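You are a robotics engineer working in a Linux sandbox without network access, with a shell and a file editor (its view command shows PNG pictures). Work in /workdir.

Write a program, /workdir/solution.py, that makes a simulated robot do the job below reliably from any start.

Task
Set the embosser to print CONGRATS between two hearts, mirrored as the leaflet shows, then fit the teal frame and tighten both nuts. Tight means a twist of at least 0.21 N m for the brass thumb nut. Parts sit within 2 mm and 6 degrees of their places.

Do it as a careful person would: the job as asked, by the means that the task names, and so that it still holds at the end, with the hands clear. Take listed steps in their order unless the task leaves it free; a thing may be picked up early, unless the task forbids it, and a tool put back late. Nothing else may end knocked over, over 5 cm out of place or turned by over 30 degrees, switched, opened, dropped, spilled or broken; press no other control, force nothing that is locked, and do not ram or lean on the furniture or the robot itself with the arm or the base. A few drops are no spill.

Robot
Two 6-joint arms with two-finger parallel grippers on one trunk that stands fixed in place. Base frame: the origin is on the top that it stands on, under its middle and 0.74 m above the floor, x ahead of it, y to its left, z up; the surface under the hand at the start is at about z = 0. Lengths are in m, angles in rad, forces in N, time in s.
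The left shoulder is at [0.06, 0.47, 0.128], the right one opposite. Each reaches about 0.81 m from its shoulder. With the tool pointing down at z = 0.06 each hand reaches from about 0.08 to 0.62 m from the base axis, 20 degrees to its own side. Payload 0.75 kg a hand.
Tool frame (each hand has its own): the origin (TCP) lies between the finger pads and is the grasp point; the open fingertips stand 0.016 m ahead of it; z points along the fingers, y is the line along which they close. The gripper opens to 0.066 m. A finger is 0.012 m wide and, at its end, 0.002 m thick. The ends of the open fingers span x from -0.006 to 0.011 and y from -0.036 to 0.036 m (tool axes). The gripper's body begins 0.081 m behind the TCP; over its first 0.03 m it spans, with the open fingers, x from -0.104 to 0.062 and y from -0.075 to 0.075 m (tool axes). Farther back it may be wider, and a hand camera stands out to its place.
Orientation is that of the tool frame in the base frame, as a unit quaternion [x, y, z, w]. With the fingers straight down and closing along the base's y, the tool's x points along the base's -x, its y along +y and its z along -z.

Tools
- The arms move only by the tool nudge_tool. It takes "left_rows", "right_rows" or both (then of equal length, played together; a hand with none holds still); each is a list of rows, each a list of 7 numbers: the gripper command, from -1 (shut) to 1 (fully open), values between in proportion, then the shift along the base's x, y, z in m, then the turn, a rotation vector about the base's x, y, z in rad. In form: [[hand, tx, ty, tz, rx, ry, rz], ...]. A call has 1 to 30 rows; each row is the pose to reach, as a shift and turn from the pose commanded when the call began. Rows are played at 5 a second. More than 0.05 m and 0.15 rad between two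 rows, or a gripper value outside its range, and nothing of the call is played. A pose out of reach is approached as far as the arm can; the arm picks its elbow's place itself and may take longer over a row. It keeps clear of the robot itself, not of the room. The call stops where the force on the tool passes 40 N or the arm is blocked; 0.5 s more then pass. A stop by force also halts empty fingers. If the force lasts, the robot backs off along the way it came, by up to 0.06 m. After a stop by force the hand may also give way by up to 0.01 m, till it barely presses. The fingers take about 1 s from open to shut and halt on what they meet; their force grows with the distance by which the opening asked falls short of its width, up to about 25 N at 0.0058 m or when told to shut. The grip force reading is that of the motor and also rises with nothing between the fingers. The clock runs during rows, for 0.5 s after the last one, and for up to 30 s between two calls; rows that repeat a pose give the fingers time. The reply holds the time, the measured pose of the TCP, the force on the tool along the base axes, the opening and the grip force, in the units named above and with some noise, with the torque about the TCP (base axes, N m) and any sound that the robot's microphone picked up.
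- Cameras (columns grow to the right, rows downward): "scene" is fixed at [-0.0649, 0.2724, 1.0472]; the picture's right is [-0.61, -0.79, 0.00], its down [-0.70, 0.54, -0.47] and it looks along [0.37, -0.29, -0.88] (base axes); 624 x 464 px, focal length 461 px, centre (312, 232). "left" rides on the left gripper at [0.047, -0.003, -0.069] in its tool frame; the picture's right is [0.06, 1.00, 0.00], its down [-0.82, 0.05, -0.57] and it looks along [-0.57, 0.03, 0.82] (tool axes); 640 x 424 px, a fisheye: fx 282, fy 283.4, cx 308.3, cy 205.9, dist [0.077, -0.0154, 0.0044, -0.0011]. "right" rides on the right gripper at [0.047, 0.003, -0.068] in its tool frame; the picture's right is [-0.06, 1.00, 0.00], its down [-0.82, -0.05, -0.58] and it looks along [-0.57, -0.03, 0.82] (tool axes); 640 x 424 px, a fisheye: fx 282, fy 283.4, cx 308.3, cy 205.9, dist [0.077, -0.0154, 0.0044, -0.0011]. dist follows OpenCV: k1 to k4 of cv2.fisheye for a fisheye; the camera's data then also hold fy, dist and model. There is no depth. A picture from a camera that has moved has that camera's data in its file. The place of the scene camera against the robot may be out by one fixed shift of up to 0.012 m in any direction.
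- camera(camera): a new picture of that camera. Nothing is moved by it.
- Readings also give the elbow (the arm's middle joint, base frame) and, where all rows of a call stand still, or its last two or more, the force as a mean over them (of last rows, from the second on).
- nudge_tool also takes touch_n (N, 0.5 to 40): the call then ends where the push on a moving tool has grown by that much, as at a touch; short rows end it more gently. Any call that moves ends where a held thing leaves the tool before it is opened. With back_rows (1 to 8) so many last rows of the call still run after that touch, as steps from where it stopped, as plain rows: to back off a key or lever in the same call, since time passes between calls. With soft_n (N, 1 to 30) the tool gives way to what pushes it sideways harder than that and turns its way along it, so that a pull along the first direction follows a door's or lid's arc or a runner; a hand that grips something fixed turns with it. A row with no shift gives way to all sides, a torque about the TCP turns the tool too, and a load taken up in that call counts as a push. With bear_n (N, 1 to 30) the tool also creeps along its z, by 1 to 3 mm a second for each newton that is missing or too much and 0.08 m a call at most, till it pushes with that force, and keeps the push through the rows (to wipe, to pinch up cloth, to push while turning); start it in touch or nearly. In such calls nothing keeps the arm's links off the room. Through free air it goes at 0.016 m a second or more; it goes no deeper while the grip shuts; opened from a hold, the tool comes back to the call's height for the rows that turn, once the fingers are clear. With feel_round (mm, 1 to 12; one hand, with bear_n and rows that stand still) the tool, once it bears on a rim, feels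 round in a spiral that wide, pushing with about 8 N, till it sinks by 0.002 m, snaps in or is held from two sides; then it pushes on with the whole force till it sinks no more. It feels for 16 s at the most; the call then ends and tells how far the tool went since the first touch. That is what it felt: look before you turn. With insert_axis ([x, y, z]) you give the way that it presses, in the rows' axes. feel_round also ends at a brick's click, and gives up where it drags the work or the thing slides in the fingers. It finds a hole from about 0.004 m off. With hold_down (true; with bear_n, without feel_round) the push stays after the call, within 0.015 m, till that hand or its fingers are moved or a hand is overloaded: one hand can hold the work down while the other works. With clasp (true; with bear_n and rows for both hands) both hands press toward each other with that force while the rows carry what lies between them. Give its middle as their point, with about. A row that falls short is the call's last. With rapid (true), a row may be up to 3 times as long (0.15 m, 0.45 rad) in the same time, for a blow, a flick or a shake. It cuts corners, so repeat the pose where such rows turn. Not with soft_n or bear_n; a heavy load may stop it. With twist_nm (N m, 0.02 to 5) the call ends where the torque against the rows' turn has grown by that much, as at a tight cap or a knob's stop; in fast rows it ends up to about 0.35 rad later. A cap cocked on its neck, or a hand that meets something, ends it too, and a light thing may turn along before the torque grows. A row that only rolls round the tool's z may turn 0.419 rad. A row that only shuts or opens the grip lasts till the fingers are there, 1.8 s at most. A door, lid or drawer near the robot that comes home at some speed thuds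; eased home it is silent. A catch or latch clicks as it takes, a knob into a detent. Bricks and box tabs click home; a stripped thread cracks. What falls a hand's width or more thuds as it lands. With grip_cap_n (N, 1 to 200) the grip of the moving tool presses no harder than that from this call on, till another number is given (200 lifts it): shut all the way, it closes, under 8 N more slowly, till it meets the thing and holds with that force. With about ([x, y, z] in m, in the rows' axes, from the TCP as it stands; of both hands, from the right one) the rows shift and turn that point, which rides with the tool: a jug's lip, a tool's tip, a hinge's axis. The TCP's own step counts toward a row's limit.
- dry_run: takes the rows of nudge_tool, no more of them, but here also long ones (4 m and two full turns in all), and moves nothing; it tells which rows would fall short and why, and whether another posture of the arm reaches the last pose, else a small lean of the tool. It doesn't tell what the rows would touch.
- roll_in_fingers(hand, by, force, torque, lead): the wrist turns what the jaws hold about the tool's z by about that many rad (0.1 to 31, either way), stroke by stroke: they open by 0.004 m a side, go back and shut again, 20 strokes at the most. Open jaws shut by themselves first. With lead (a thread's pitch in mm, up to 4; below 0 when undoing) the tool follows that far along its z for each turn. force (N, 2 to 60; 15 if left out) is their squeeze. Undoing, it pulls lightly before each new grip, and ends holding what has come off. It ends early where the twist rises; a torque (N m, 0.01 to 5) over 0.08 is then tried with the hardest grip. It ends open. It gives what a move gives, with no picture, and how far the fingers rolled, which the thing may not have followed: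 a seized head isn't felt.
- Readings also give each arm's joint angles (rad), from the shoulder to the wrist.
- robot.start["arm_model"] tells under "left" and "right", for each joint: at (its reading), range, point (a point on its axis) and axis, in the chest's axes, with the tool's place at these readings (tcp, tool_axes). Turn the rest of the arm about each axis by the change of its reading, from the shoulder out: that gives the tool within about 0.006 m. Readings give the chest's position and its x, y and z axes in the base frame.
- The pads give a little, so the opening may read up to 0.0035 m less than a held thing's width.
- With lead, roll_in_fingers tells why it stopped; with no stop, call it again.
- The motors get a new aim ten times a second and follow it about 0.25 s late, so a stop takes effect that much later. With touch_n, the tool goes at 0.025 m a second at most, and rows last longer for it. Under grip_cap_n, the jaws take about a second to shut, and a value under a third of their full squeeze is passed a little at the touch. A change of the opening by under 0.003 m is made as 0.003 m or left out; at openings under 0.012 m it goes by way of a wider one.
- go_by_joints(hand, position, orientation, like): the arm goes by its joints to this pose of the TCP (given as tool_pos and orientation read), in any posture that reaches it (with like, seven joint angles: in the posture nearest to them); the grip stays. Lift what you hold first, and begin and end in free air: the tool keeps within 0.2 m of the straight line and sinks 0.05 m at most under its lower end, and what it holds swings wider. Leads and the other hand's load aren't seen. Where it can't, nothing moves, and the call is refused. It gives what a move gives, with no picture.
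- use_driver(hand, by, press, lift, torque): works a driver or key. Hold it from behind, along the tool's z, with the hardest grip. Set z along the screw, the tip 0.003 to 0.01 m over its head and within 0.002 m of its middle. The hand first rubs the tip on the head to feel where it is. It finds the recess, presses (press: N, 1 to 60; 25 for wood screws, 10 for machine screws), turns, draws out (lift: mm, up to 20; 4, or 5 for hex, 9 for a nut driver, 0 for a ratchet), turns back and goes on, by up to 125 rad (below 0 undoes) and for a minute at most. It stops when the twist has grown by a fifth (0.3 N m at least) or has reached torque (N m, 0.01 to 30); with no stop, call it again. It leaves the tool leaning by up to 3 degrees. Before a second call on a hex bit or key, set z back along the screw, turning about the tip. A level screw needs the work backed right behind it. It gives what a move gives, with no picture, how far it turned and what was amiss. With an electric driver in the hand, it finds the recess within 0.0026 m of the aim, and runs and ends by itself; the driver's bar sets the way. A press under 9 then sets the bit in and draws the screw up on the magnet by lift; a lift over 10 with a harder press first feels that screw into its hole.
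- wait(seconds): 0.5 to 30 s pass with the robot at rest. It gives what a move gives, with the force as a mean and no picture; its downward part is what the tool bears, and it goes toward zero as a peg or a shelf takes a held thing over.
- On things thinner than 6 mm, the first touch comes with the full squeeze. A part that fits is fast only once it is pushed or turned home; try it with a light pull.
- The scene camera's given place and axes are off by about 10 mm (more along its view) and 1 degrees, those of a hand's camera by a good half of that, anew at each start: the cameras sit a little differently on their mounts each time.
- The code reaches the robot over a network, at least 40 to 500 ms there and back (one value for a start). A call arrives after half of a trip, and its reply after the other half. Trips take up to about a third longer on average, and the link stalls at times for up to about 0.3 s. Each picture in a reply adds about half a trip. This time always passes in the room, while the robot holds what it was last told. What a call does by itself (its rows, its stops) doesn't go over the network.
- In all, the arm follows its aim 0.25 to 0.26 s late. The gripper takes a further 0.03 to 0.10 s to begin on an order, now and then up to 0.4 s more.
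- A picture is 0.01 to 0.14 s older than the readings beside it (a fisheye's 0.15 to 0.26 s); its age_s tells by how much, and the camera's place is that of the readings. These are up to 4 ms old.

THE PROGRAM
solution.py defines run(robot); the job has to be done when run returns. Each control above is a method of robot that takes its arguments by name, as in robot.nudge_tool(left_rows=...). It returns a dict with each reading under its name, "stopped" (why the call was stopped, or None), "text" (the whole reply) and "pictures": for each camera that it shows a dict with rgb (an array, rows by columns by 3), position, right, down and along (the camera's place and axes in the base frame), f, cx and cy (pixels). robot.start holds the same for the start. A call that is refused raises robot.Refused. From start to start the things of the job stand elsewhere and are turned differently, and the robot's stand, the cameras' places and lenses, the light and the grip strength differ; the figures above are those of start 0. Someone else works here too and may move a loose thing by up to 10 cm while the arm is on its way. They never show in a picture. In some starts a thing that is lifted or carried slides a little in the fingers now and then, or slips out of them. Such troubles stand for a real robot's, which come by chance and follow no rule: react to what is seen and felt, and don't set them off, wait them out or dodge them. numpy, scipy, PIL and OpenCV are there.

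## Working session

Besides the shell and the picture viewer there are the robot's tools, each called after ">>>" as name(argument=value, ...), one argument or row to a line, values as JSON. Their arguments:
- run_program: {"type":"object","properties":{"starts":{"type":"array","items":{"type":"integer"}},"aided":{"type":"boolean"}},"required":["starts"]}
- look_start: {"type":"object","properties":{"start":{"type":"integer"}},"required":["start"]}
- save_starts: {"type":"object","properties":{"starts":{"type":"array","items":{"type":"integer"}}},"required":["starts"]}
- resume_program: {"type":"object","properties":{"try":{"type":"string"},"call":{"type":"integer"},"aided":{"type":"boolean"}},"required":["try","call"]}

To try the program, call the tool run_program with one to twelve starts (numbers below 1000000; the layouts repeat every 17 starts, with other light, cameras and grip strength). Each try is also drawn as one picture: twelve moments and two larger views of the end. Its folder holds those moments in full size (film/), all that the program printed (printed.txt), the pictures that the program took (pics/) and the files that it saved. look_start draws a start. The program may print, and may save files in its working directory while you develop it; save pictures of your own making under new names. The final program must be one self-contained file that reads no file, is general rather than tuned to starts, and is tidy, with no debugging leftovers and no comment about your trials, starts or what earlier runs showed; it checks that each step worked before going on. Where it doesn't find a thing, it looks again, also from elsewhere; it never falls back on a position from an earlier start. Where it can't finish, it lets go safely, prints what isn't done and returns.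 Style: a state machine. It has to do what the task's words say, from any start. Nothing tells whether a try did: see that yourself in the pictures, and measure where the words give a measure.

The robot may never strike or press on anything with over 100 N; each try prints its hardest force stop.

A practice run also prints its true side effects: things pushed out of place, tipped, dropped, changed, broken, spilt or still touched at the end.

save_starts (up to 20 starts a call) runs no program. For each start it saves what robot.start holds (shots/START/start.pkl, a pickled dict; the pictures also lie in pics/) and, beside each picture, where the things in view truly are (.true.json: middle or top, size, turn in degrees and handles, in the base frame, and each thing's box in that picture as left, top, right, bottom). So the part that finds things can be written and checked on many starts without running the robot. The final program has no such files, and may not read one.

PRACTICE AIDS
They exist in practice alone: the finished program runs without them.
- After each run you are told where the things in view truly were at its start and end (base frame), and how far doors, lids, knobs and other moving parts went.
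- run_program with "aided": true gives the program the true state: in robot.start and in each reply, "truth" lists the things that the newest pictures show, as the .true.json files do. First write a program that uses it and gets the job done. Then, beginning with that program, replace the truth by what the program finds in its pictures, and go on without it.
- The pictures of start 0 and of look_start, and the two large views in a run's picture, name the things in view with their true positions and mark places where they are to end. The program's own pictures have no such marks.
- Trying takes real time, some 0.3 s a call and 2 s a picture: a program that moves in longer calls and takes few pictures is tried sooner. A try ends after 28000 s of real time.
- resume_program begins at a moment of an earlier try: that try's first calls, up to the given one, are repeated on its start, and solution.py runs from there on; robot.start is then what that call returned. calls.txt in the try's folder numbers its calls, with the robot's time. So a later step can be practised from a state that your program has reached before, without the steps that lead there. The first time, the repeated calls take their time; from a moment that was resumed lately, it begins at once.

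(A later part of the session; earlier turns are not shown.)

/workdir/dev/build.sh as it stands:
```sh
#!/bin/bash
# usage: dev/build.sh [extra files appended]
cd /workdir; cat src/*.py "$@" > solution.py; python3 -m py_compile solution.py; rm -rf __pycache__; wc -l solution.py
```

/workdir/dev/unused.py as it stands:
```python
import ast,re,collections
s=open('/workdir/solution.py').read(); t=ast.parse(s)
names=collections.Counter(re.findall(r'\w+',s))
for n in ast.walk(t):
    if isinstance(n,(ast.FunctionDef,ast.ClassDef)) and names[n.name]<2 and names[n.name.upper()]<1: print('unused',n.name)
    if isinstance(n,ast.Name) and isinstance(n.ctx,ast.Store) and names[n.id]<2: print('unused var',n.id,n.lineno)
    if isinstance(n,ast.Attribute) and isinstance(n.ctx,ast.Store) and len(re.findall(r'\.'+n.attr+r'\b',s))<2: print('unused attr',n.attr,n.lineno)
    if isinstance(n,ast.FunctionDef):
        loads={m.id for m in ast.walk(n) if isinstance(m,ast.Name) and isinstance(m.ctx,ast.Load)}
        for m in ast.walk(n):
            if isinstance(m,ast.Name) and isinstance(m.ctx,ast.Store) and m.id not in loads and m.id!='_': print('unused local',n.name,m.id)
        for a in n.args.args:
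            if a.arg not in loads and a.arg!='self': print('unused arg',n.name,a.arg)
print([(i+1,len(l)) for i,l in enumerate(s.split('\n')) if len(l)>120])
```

```bash
cd /workdir; sed -n 1,260p src/i_job.py
```

```text
# ---------------------------------------------------------------- the job

State = enum.Enum("State", "FIND_RAIL SURVEY CHOOSE SEARCH APPROACH GRASP RELAY CARRY SEAT RELEASE "
                           "VERIFY RUN_DOWN TIGHTEN CHECK RECOVER FINISH DONE")

OVERVIEWS = [(0.39, -0.17, 0.36), (0.33, -0.15, 0.3), (0.33, -0.3, 0.33), (0.3, -0.05, 0.33), (0.42, -0.22, 0.3)]
LOOKOUTS = {"right": [(0.3, -0.15), (0.18, -0.08), (0.07, -0.18), (0.11, -0.29), (0.22, -0.34), (0.3, -0.52),
                      (0.38, -0.4), (0.52, -0.48), (0.55, -0.39)],
            "left": [(0.36, -0.05), (0.48, 0.1), (0.35, 0.15), (0.22, 0.1), (0.1, 0.12)]}
IN_PLACE = spread(*mm(0.6, 0.6, 0.3), 0.005, 0.005, 0.03)
SEATING_TWIST = 0.1
HARDEST_TWIST, HARD_STROKES = 0.4, 7
PROVING_TWISTS = [0.28] * 2 + [0.26] * 3 + [0.24] * 4 + [0.22] * 6      # N m; 0.21 is tight
MOST_MISHAPS, BUMP_MISHAPS, MOST_LOOKS = 25, 6, 50


class Job:
    """The state machine: each state is a method that gives the next state."""

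    def __init__(self, robot):
        self.robot, self.scene = robot, Scene(robot)
        self.right, self.left = self.scene.arms
        self.steps = list_steps()
        self.state = State.FIND_RAIL
        self.step = self.part = self.grip = self.origin = None
        self.arm = self.right
        self.lean = np.eye(4)               # of the tool on a nut that is at the end of its reach
        self.parked = set()
        self.surveyed = self.row_checked = False
        self.looks = 0                      # taken in the present search
        self.shunned = []                   # poses of the tool at which a grip has failed
        self.mishaps, self.bumped = 0, False
        self.trouble = None

    def run(self):
        while self.state is not State.DONE:
            try:
                self.state = getattr(self, self.state.name.lower())()
            except (Interrupted, self.robot.Refused, np.linalg.LinAlgError) as reason:
                print(f"{self.state.name}: {reason}")
                self.bumped = isinstance(reason, Bumped)
                self.mishaps += BUMP_MISHAPS if self.bumped else 1
                self.state = State.RECOVER if self.mishaps < MOST_MISHAPS + 2 * BUMP_MISHAPS else State.DONE
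        for step in self.steps:
            if not step.done:
                print(f"not done: {step.name}")
        print(self.trouble or "the job is done")

    def give_up(self, trouble):
        self.trouble = trouble
        return State.FINISH

    # -- moving about

    def room(self, arm=None):
        return Room(self.scene, arm or self.arm)

    def holding(self):
        return self.part is not None and self.part.carrier is self.arm

    def travel(self, arm, q):
        if q is None:
            raise Interrupted(f"the {arm.side} arm cannot reach")
        self.parked.discard(arm)
        arm.follow(self.room(arm).route(q, arm.opening))

    def rise(self, arm, height=HOVER):
        arm.follow([list(np.linspace(arm.q, self.room(arm).lifted(arm.q, height), 4)[1:])], 0.06, touching=True)

    def park(self, arm):
        if arm not in self.parked:
            self.travel(arm, arm.solve(flat(0.3, arm.shoulder[1], 0, 0.27) @ DOWN))
            self.parked.add(arm)

    def take_turn(self, arm):
        """Gives the table to one arm."""
        self.park(self.left if arm is self.right else self.right)
        self.arm = arm

    def look_from_afar(self, arm, target, distance, yaws=(0,)):
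        q = self.room(arm).vantage(np.array([*target[:2], 0]), distance, yaws)
        if q is None:
            return None
        self.travel(arm, q)
        return self.scene.observe(arm)

    # -- finding things

    def find_rail(self):
        """Finds the rail, the frame and the leaflet: at first, and again if one of them has been moved."""
        scene, found = self.scene, set()
        self.mishaps += 1
        if self.mishaps > MOST_MISHAPS:
            return self.give_up("the rail or the frame was lost from sight too often")
        if not self.holding():
            self.take_turn(self.right)
        for x, y, distance in OVERVIEWS:
            view = self.look_from_afar(self.arm, (x, y), distance)
            if view is None:
                continue
            if scene.frame and scene.frame.carrier or scene.frame in view.seen or scene.find_frame(view):
                found.add("frame")
            if scene.rail in view.seen or "frame" in found and scene.find_rail(view):
                found.add("rail")
            if len(found) == 2 and scene.find_leaflet(view):
                break
        if len(found) < 2 or not scene.leaflet:
            return self.give_up("the rail, the frame or the leaflet was not found")
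        return State.CHOOSE if self.surveyed else State.SURVEY

    def survey(self):
        for arm in self.scene.arms:
            self.take_turn(arm)
            if arm is self.left:
                self.scene.doubt_heading(self.right)
            for target in LOOKOUTS[arm.side]:
                view = self.look_from_afar(arm, target, 0.27)
                if view:
                    self.scene.find_leaflet(view)
                    self.scene.find_clutter(view)
        self.surveyed = True
        return State.CHOOSE

    def missing(self):
        """The kinds of the parts that are still to be fitted, and are not known to stand anywhere."""
        wanted = collections.Counter(step.kind for step in self.steps if not step.part and step.kind != "frame")
        return list(wanted - collections.Counter(part.kind for part in self.scene.loose()))

    def search(self):
        """Looks for missing parts from one more place; in time, from closer up and from other sides."""
        self.looks += 1
        if self.looks > MOST_LOOKS:
            return self.give_up("not found: " + ", ".join(map(name_of, self.missing())))
        if self.looks % 15 == 8 and self.missing() != ["nut"]:
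            self.scene.doubt_readings([part for part in self.scene.loose() if part.kind != "nut"])
        target = self.scene.likeliest_hiding_place()
        distance = 0.2 if self.looks < 20 else 0.16
        yaws = np.roll([0, -1.2, 1.2], self.looks // 6)
        for arm in (self.left, self.right) if target[1] > 0.03 else (self.right, self.left):
            if Room(self.scene, arm, alone=True).vantage(target * (1, 1, 0), distance, yaws) is not None:
                self.take_turn(arm)
                self.look_from_afar(arm, target, distance, yaws)
                break
        return State.CHOOSE

    # -- fetching

    def choose(self):
        scene = self.scene
        if self.holding():
            return State.CARRY if self.grip.direct else State.RELAY
        if scene.frame is None:
            return State.FIND_RAIL
        step = next((step for step in self.steps if not step.done), None)
        if step is None or step.kind == "frame" and not self.row_checked:
            return State.CHECK
        if step is not self.step:
            self.step, self.shunned = step, []
        if step.tries > 12:
            return self.give_up(f"{step.name} could not be fitted")
        if step.part:
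            self.part = step.part
            return State.RUN_DOWN if step.verified else State.VERIFY
        if self.missing():
            return State.SEARCH
        self.looks = 0
        parts = [scene.frame] if step.kind == "frame" else [part for part in scene.loose() if part.kind == step.kind]
        for part, home in itertools.product(parts, step.homes if step.may_be_home else ()):
            miss = np.abs(gap(scene.rail.pose() @ home, part.pose()))
            if np.all(miss < [3 * MM, 3 * MM, step.rest + 3 * MM, 0.1, 0.1, 0.27]):
                self.part, step.part, step.home = part, part, home
                step.may_be_home = step.screwed         # a nut on its thread must not be lifted off again
                part.put(self.place(step.rest / 2), IN_PLACE + spread(0, 0, step.rest / 2, 0, 0, 0), scene.rail)
                return State.VERIFY
        parts = [part for part in parts if part.kind == "nut" and is_fallen(part.pose())] or parts
        home = apply(scene.rail.pose(), step.homes[0][:3, 3])
        plans = [(plan_grip(scene, step, part.pose(), [part], shun=self.shunned), part) for part in parts]
        plans = [(grip.cost + 3 * np.linalg.norm(part.position() - home), grip, part) for grip, part in plans if grip]
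        if not plans:
            print(f"the part for {step.name} cannot be gripped where it seems to be")
            step.tries += 4
            for part in parts:
                scene.forget(part)
            return State.CHOOSE
        _, self.grip, self.part = min(plans, key=lambda plan: plan[0])
        return State.APPROACH

    def approach(self):
        """Hovers over the part, and makes sure that it is still there."""
        grip, part = self.grip, self.part
        self.take_turn(grip.arm)
        self.step.tries += 0.5
        self.shunned.append(grip.arm.tool_at(grip.q))
        expected = part.position()
        grip.arm.set_opening(grip.opening)
        self.travel(grip.arm, self.room().lifted(grip.q, HOVER))
        view = self.scene.observe(grip.arm)
        if part not in view.seen:
            self.scene.forget(part)
            return State.CHOOSE
        q = grip.arm.solve(part.pose() @ grip.hold, grip.q, roll_slack=0.13)
        if part.kind != self.step.kind or np.linalg.norm(part.position() - expected) > 0.015 or q is None or \
                np.abs(q - grip.q).max() > 0.15 or \
                Room(self.scene, grip.arm, [part]).clearance([grip.arm.tool_at(q)], grip.opening) < 0:
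            self.shunned.pop()
            return State.CHOOSE
        grip.q = q
        return State.GRASP

    def grasp(self):
        arm, part, step = self.arm, self.part, self.step
        step.tries += 0.5
        goal = arm.tool_at(self.grip.q)
        arm.follow([list(np.linspace(arm.q, self.room().lifted(self.grip.q, 0.02), 3)[1:]), [self.grip.q]], 0.05)
        if np.linalg.norm(gap(arm.pose(), goal)[:3]) > 1.2 * MM:
            arm.settle(goal, 1.2 * MM)
        arm.set_opening(0)
        if abs(arm.opening - JAWS.get(step.kind, TILE_JAWS).width + 1.5 * MM) > 3.5 * MM:
            raise Interrupted(f"the fingers did not close on the part for {step.name}")
        self.shunned.pop()
        self.origin, step.may_be_home = part.pose(), True
        # the pads centre the part between them and square it up
        local = inv(arm.pose()) @ part.pose()
        square = inv(self.grip.hold)
        pitch = rotvec(local[:3, :3] @ square[:3, :3].T)[1]
        local = pose(rot(Y_AXIS * pitch) @ square[:3, :3], local[:3, 3] * (1, 0, 1))
        sides = adjoint(inv(pose(local[:3, :3])))
        part.put(arm.pose() @ local, sides @ spread(*mm(1, 0.4, 1), 0.008, 0.015, 0.008) @ sides.T, arm)
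        self.rise(arm)
        return State.CHOOSE

    def relay(self):
        """Sets the part down where it can be gripped in the way that fitting it needs."""
        arm, part, held = self.arm, self.part, self.part.local
        self.grip.direct = False
        spot = plan_relay(self.scene, self.step, arm, part)
        if spot is None:
            return self.give_up(f"there is no free place to set down the part for {self.step.name}")
        self.bring_over(spot, 2 * HOVER)
        self.scene.observe(arm)
        swivelled = tilt_of(inv(held) @ part.local) > 0.2 and self.step.tries < 10
        if swivelled or self.room().distances(apply(spot, [5 * MM * UP]))[0] < 0.025:
            self.step.tries += 0.5
            return State.RELAY
        self.set_down(spot)
        if is_fallen(self.origin):
            self.scene.forget(part)
        return State.CHOOSE

    def bring_over(self, spot, height=HOVER):
        q = self.arm.solve(spot @ inv(self.part.local), roll_slack=0.2)
        self.travel(self.arm, q if q is None else self.room().lifted(q, height))

    def set_down(self, spot):
        arm, part = self.arm, self.part
        arm.glide(shift(z=5 * MM) @ spot @ inv(part.local))
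        if part.position()[2] > spot[2, 3] + 12 * MM:
            raise Interrupted("something is in the way")
```

```bash
cd /workdir; sed -n 261,520p src/i_job.py; cat src/z_run.py
```

```text
        arm.glide(shift(z=-1 * MM) @ spot @ inv(part.local), 0.02, touching=True)
        T = part.pose()
        arm.set_opening(JAWS.get(self.step.kind, TILE_JAWS).openings[1])
        part.put(flat(*T[:2, 3], yaw_of(T)), on_table(2 * MM, 0.05))
        self.rise(arm)

    # -- fitting

    def place(self, height):
        """The pose of the part at some height over its home."""
        return self.scene.rail.pose() @ shift(z=height) @ self.step.home

    def height(self):
        """How high the part's highest key point is over its home."""
        points = np.c_[self.step.key_points, np.zeros(len(self.step.key_points))]
        return apply(inv(self.place(0)) @ self.part.pose(), points)[:, 2].max()

    def carry(self):
        arm, part, step, scene = self.arm, self.part, self.step, self.scene
        finish = best_home(scene, step, arm, inv(part.local))
        if finish is None:
            return State.RELAY
        step.home = finish[1]
        self.bring_over(self.place(step.mouth + 4 * MM), 0.026)
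        step.tries += 0.5
        return self.hindrance() or State.SEAT

    def sees_rail(self, view):
        return any(self.scene.rail in (thing, thing.carrier) for thing in view.seen)

    def hindrance(self):
        """Measures the held part and the rail; gives the state that has to come first if either is amiss."""
        view = self.scene.observe(self.arm)
        if not self.sees_rail(view):
            return State.FIND_RAIL
        swivelled = tilt_of(self.grip.hold @ self.part.local) > 0.15
        if swivelled or self.part not in view.seen and self.step.tries < 6:
            return State.RELAY
        return None

    def line_up(self, offset):
        """Trims the wrist until the shoulder alone would take the part into the mouth."""
        arm, step = self.arm, self.step
        for slack in np.linspace(1, 1.5, 12) * step.slack:
            goal = self.place(step.mouth) @ shift(*offset)
            if step.kind == "nut":
                goal[:3, :3] = self.part.pose()[:3, :3]
            turns, (x, y, _, yaw) = arm.fine_step(self.part.pose(), goal)
            points = step.key_points @ goal[:2, :2].T
            misses = ((x, y) + yaw * points[:, ::-1] * (-1, 1)) @ goal[:2, :2]
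            if np.abs(misses).max() < slack:
                return True
            if np.abs(turns[arm.WRIST]).max() > 0.03:
                return False
            arm.turn_joints(turns, arm.WRIST)
        return False

    def sink_to(self, height):
        """Moves the part up or down by the shoulder alone, which keeps it in line."""
        arm = self.arm
        lever = (adjoint(shift(*-self.part.position())) @ arm.chain(arm.q)[1])[2, 1]
        arm.turn_joints(np.eye(6)[1] * (height - self.height()) / lever, arm.SHOULDER)

    def seat(self):
        arm, part, step, scene = self.arm, self.part, self.step, self.scene
        for attempt in range(10):
            arm.glide(self.place(step.mouth + 4 * MM) @ inv(part.local), 0.04)
            if state := self.hindrance():
                self.rise(arm)
                return state
            offset = rot(UP * 2.4 * attempt)[:2, 0] * 0.25 * MM * max(attempt - 1, 0) ** 0.7       # on a spiral
            if self.height() < step.mouth + 1 * MM or not self.line_up(offset):
                continue
            for beyond in (1.3 * MM, 2.8 * MM):
                self.sink_to(step.mouth - step.catch - beyond)
                if step.kind in ("frame", "nut"):
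                    scene.observe(arm)
                if self.height() < step.mouth - step.catch:
                    return State.RELEASE
            scene.rail.doubt(on_table(0.5 * MM, 0.004))
            self.sink_to(step.mouth + 4 * MM)
        self.rise(arm)
        return State.RELAY

    def release(self):
        """Lowers the engaged part all the way, and lets go."""
        arm, part, step, scene = self.arm, self.part, self.step, self.scene
        if self.height() > step.rest + 8 * MM:
            arm.glide(self.place(step.rest + 1 * MM) @ inv(part.local), 0.015, touching=True)
        self.sink_to(step.rest)
        arm.set_opening(JAWS.get(step.kind, TILE_JAWS).openings[1])
        scene.rail.doubt(on_table(0.5 * MM, 0.004))
        part.put(self.place(step.rest), IN_PLACE, scene.rail)
        step.part = part
        self.rise(arm)
        return State.VERIFY

    def sight(self, part):
        """Whether a part on the rail shows: from here, or else from two other places."""
        for yaws in (None, (0, 0.6, -0.6), (1.2, -1.2, 0.6)):
            view = self.look_from_afar(self.arm, part.position(), 0.15, yaws) if yaws else self.scene.observe(self.arm)
            if view and part is not self.scene.frame and not (part in view.seen and view.attempts[part].share > 0.8):
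                self.scene.track(view, part, 0.0, [(np.eye(4), anyhow(2 * MM, 0.08))])
            if view and part in view.seen:
                return True
        return False

    def verify(self):
        """Looks whether the part is home (a nut: on its stud), and if so counts it as fitted."""
        part, step, scene = self.part, self.step, self.scene
        sighted = self.sight(part)
        if not sighted and not self.sees_rail(scene.observe(self.arm)):
            return State.FIND_RAIL
        if not sighted or not step.is_home(part, step.rest):
            self.take_back(step)
            return State.CHOOSE
        step.verified, step.done = True, step.kind != "nut"
        if part is scene.frame:
            scene.pin_frame(step.home)
        return State.CHOOSE

    def take_back(self, step):
        """The step's part is not in its place."""
        self.scene.forget(step.part)
        step.part, step.verified, step.done = None, False, False
        step.tries += 0.5

    # -- tightening

    def see_nut(self):
        """Measures the nut on its stud, and the rail, which a stroke may have nudged."""
        self.scene.rail.doubt(on_table(0.5 * MM, 0.003))
        self.part.doubt(spread(0, 0, 0.7 * MM, 0, 0, 0))
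        if self.part not in self.scene.observe(self.arm).seen:
            self.step.verified = False
            raise Interrupted("the nut does not show on its stud")

    def centre_on_nut(self, offset=0.0):
        """Brings the fingers round the nut; tells whether they are well placed."""
        arm = self.arm
        for attempt in range(5):
            goal = on_nut(self.part, self.lean, yaw_of(arm.pose() @ DOWN)) @ shift(-offset)
            miss = np.max(np.abs(gap(arm.pose(), goal))[:5] / [1.2 * MM, 1.2 * MM, 1.3 * MM, 0.035, 0.035])
            if miss < 1 + 0.15 * attempt or attempt == 4:
                return miss < 2
            arm.glide(goal)
            arm.relax()

    def stroke(self, turn, pace, squeeze, twist):
        """Grips the nut, turns it, lets go and turns back; tells whether the nut resisted with that twist."""
        arm, start = self.arm, self.arm.q
        resisted = arm.screw(turn, pace, THREAD_PITCH, squeeze, twist)
        if abs(arm.opening - JAWS["nut"].width) > 6 * MM:
            raise Interrupted("the nut is not between the fingers")
        if not resisted:
            self.part.local = self.part.local @ shift(z=-np.clip(self.height(), 0, turn / (2 * math.pi) * THREAD_PITCH))
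        arm.set_opening(TURNING_OPENING)
        arm.roll((start - arm.q) @ arm.roll_way)
        self.see_nut()
        return resisted

    def run_down(self):
        """Spins the nut down its stud, stroke by stroke, until it meets the frame."""
        part, step = self.part, self.step
        step.tries += 1
        for angle, arm in itertools.product(range(11), sorted(self.scene.arms, key=lambda arm: arm is not self.arm)):
            self.lean = leaning(part.position() - arm.shoulder, angle * DEG)
            if plan := plan_strokes(self.scene, arm, part, self.lean):
                break
        else:
            return self.give_up(f"there is no room to turn {step.name}")
        start, span = plan
        self.take_turn(arm)
        arm.set_opening(TURNING_OPENING)
        self.travel(arm, self.room().lifted(start, 0.025))
        self.see_nut()
        step.may_be_home = step.screwed = True
        resisted = False
        for _ in range(math.ceil(1.7 * step.rest / THREAD_PITCH * 2 * math.pi / span)):
            self.centre_on_nut()
            if self.height() > 1.2 * THREAD_PITCH and not resisted:
                resisted = self.stroke(span, 0.4, 10, SEATING_TWIST)
            elif resisted := self.stroke(min(span, 2.2), 0.1, FULL_SQUEEZE, SEATING_TWIST):
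                return State.TIGHTEN
        self.rise(arm)
        return State.CHOOSE

    def tighten(self):
        """Twists as hard as the pads hold, in short strokes, until the wrist has felt well over the twist asked for."""
        for count, twist in enumerate([HARDEST_TWIST] * HARD_STROKES + PROVING_TWISTS):
            centred = self.centre_on_nut(2 * MM)
            resisted = self.stroke(0.6, 0.03, FULL_SQUEEZE, twist)
            if resisted and centred and count >= HARD_STROKES and self.height() < 2 * MM:
                print(f"{self.step.name} holds a twist of {twist} N m")
                self.step.done = True
                break
        self.step.tries += 2
        self.rise(self.arm)
        return State.CHOOSE

    def check(self):
        """Looks along the rail, before the frame covers the tiles and at the end."""
        scene, placed, seen = self.scene, [step for step in self.steps if step.done], set()
        self.take_turn(self.right)
        for x in (0.06, -0.06):
            view = self.look_from_afar(self.arm, apply(scene.rail.pose(), x * X_AXIS), 0.16)
            if view and scene.rail not in view.seen:
                return State.FIND_RAIL
            seen |= view.seen if view else set()
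        amiss = [step for step in placed
                 if not ((step.part in seen or self.sight(step.part)) and step.is_home(step.part))]
        if len(placed) == len(self.steps):
            names = ", ".join(step.name for step in amiss)
            return self.give_up(f"not seen in its place at the end: {names}") if amiss else State.FINISH
        for step in amiss:
            self.take_back(step)
        self.row_checked = not amiss
        return State.CHOOSE

    # -- when things go wrong

    def recover(self):
        """After a stop: notes whether the part is still in the fingers, gets the hand into free air, and looks."""
        arm, part = self.arm, self.part
        if self.mishaps > MOST_MISHAPS:
            self.trouble = self.trouble or "too many moves were stopped"
        if self.holding():
            arm.set_opening(0)
            if arm.opening < JAWS.get(part.kind, TILE_JAWS).width - 6 * MM:
                self.scene.forget(part)
        if not self.holding():
            arm.set_opening(max(arm.opening, self.grip.opening if self.grip else FULL_OPENING))
        if arm.pose()[2, 3] < 0.09:
            self.rise(arm)
        if self.trouble:
            return State.FINISH
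        if not self.surveyed:
            return State.FIND_RAIL
        if self.step:
            self.step.tries += 0.5
        view = self.scene.observe(arm)
        moved = self.bumped or view.belies(self.scene.rail) or view.belies(self.scene.frame)
        return State.FIND_RAIL if moved else State.CHOOSE

    def finish(self):
        """Puts down what a hand still holds, where it came from or else at a free place, and takes the hands away."""
        if self.holding():
            spot, self.origin = self.origin, None
            if spot is None:
                spot = plan_relay(self.scene, self.step, self.arm, self.part)
            if spot is not None:
                self.bring_over(spot)
                self.set_down(spot)
        for arm in self.scene.arms:
            self.park(arm)
        return State.DONE


def run(robot):
    Job(robot).run()
```

```bash
cd /workdir; dev/build.sh dev/rec.py; python3 dev/unused.py; df -h . | tail -1
```

```text
2403 solution.py
unused local run LOG
unused __getattr__
unused persistent_id
unused persistent_load
unused attr last 2324
[(2320, 216), (2325, 135), (2341, 138), (2342, 144), (2355, 251), (2362, 172), (2367, 180), (2368, 208), (2376, 124), (2379, 274)]
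/dev/vda        252G   23G   59G  29% /
```

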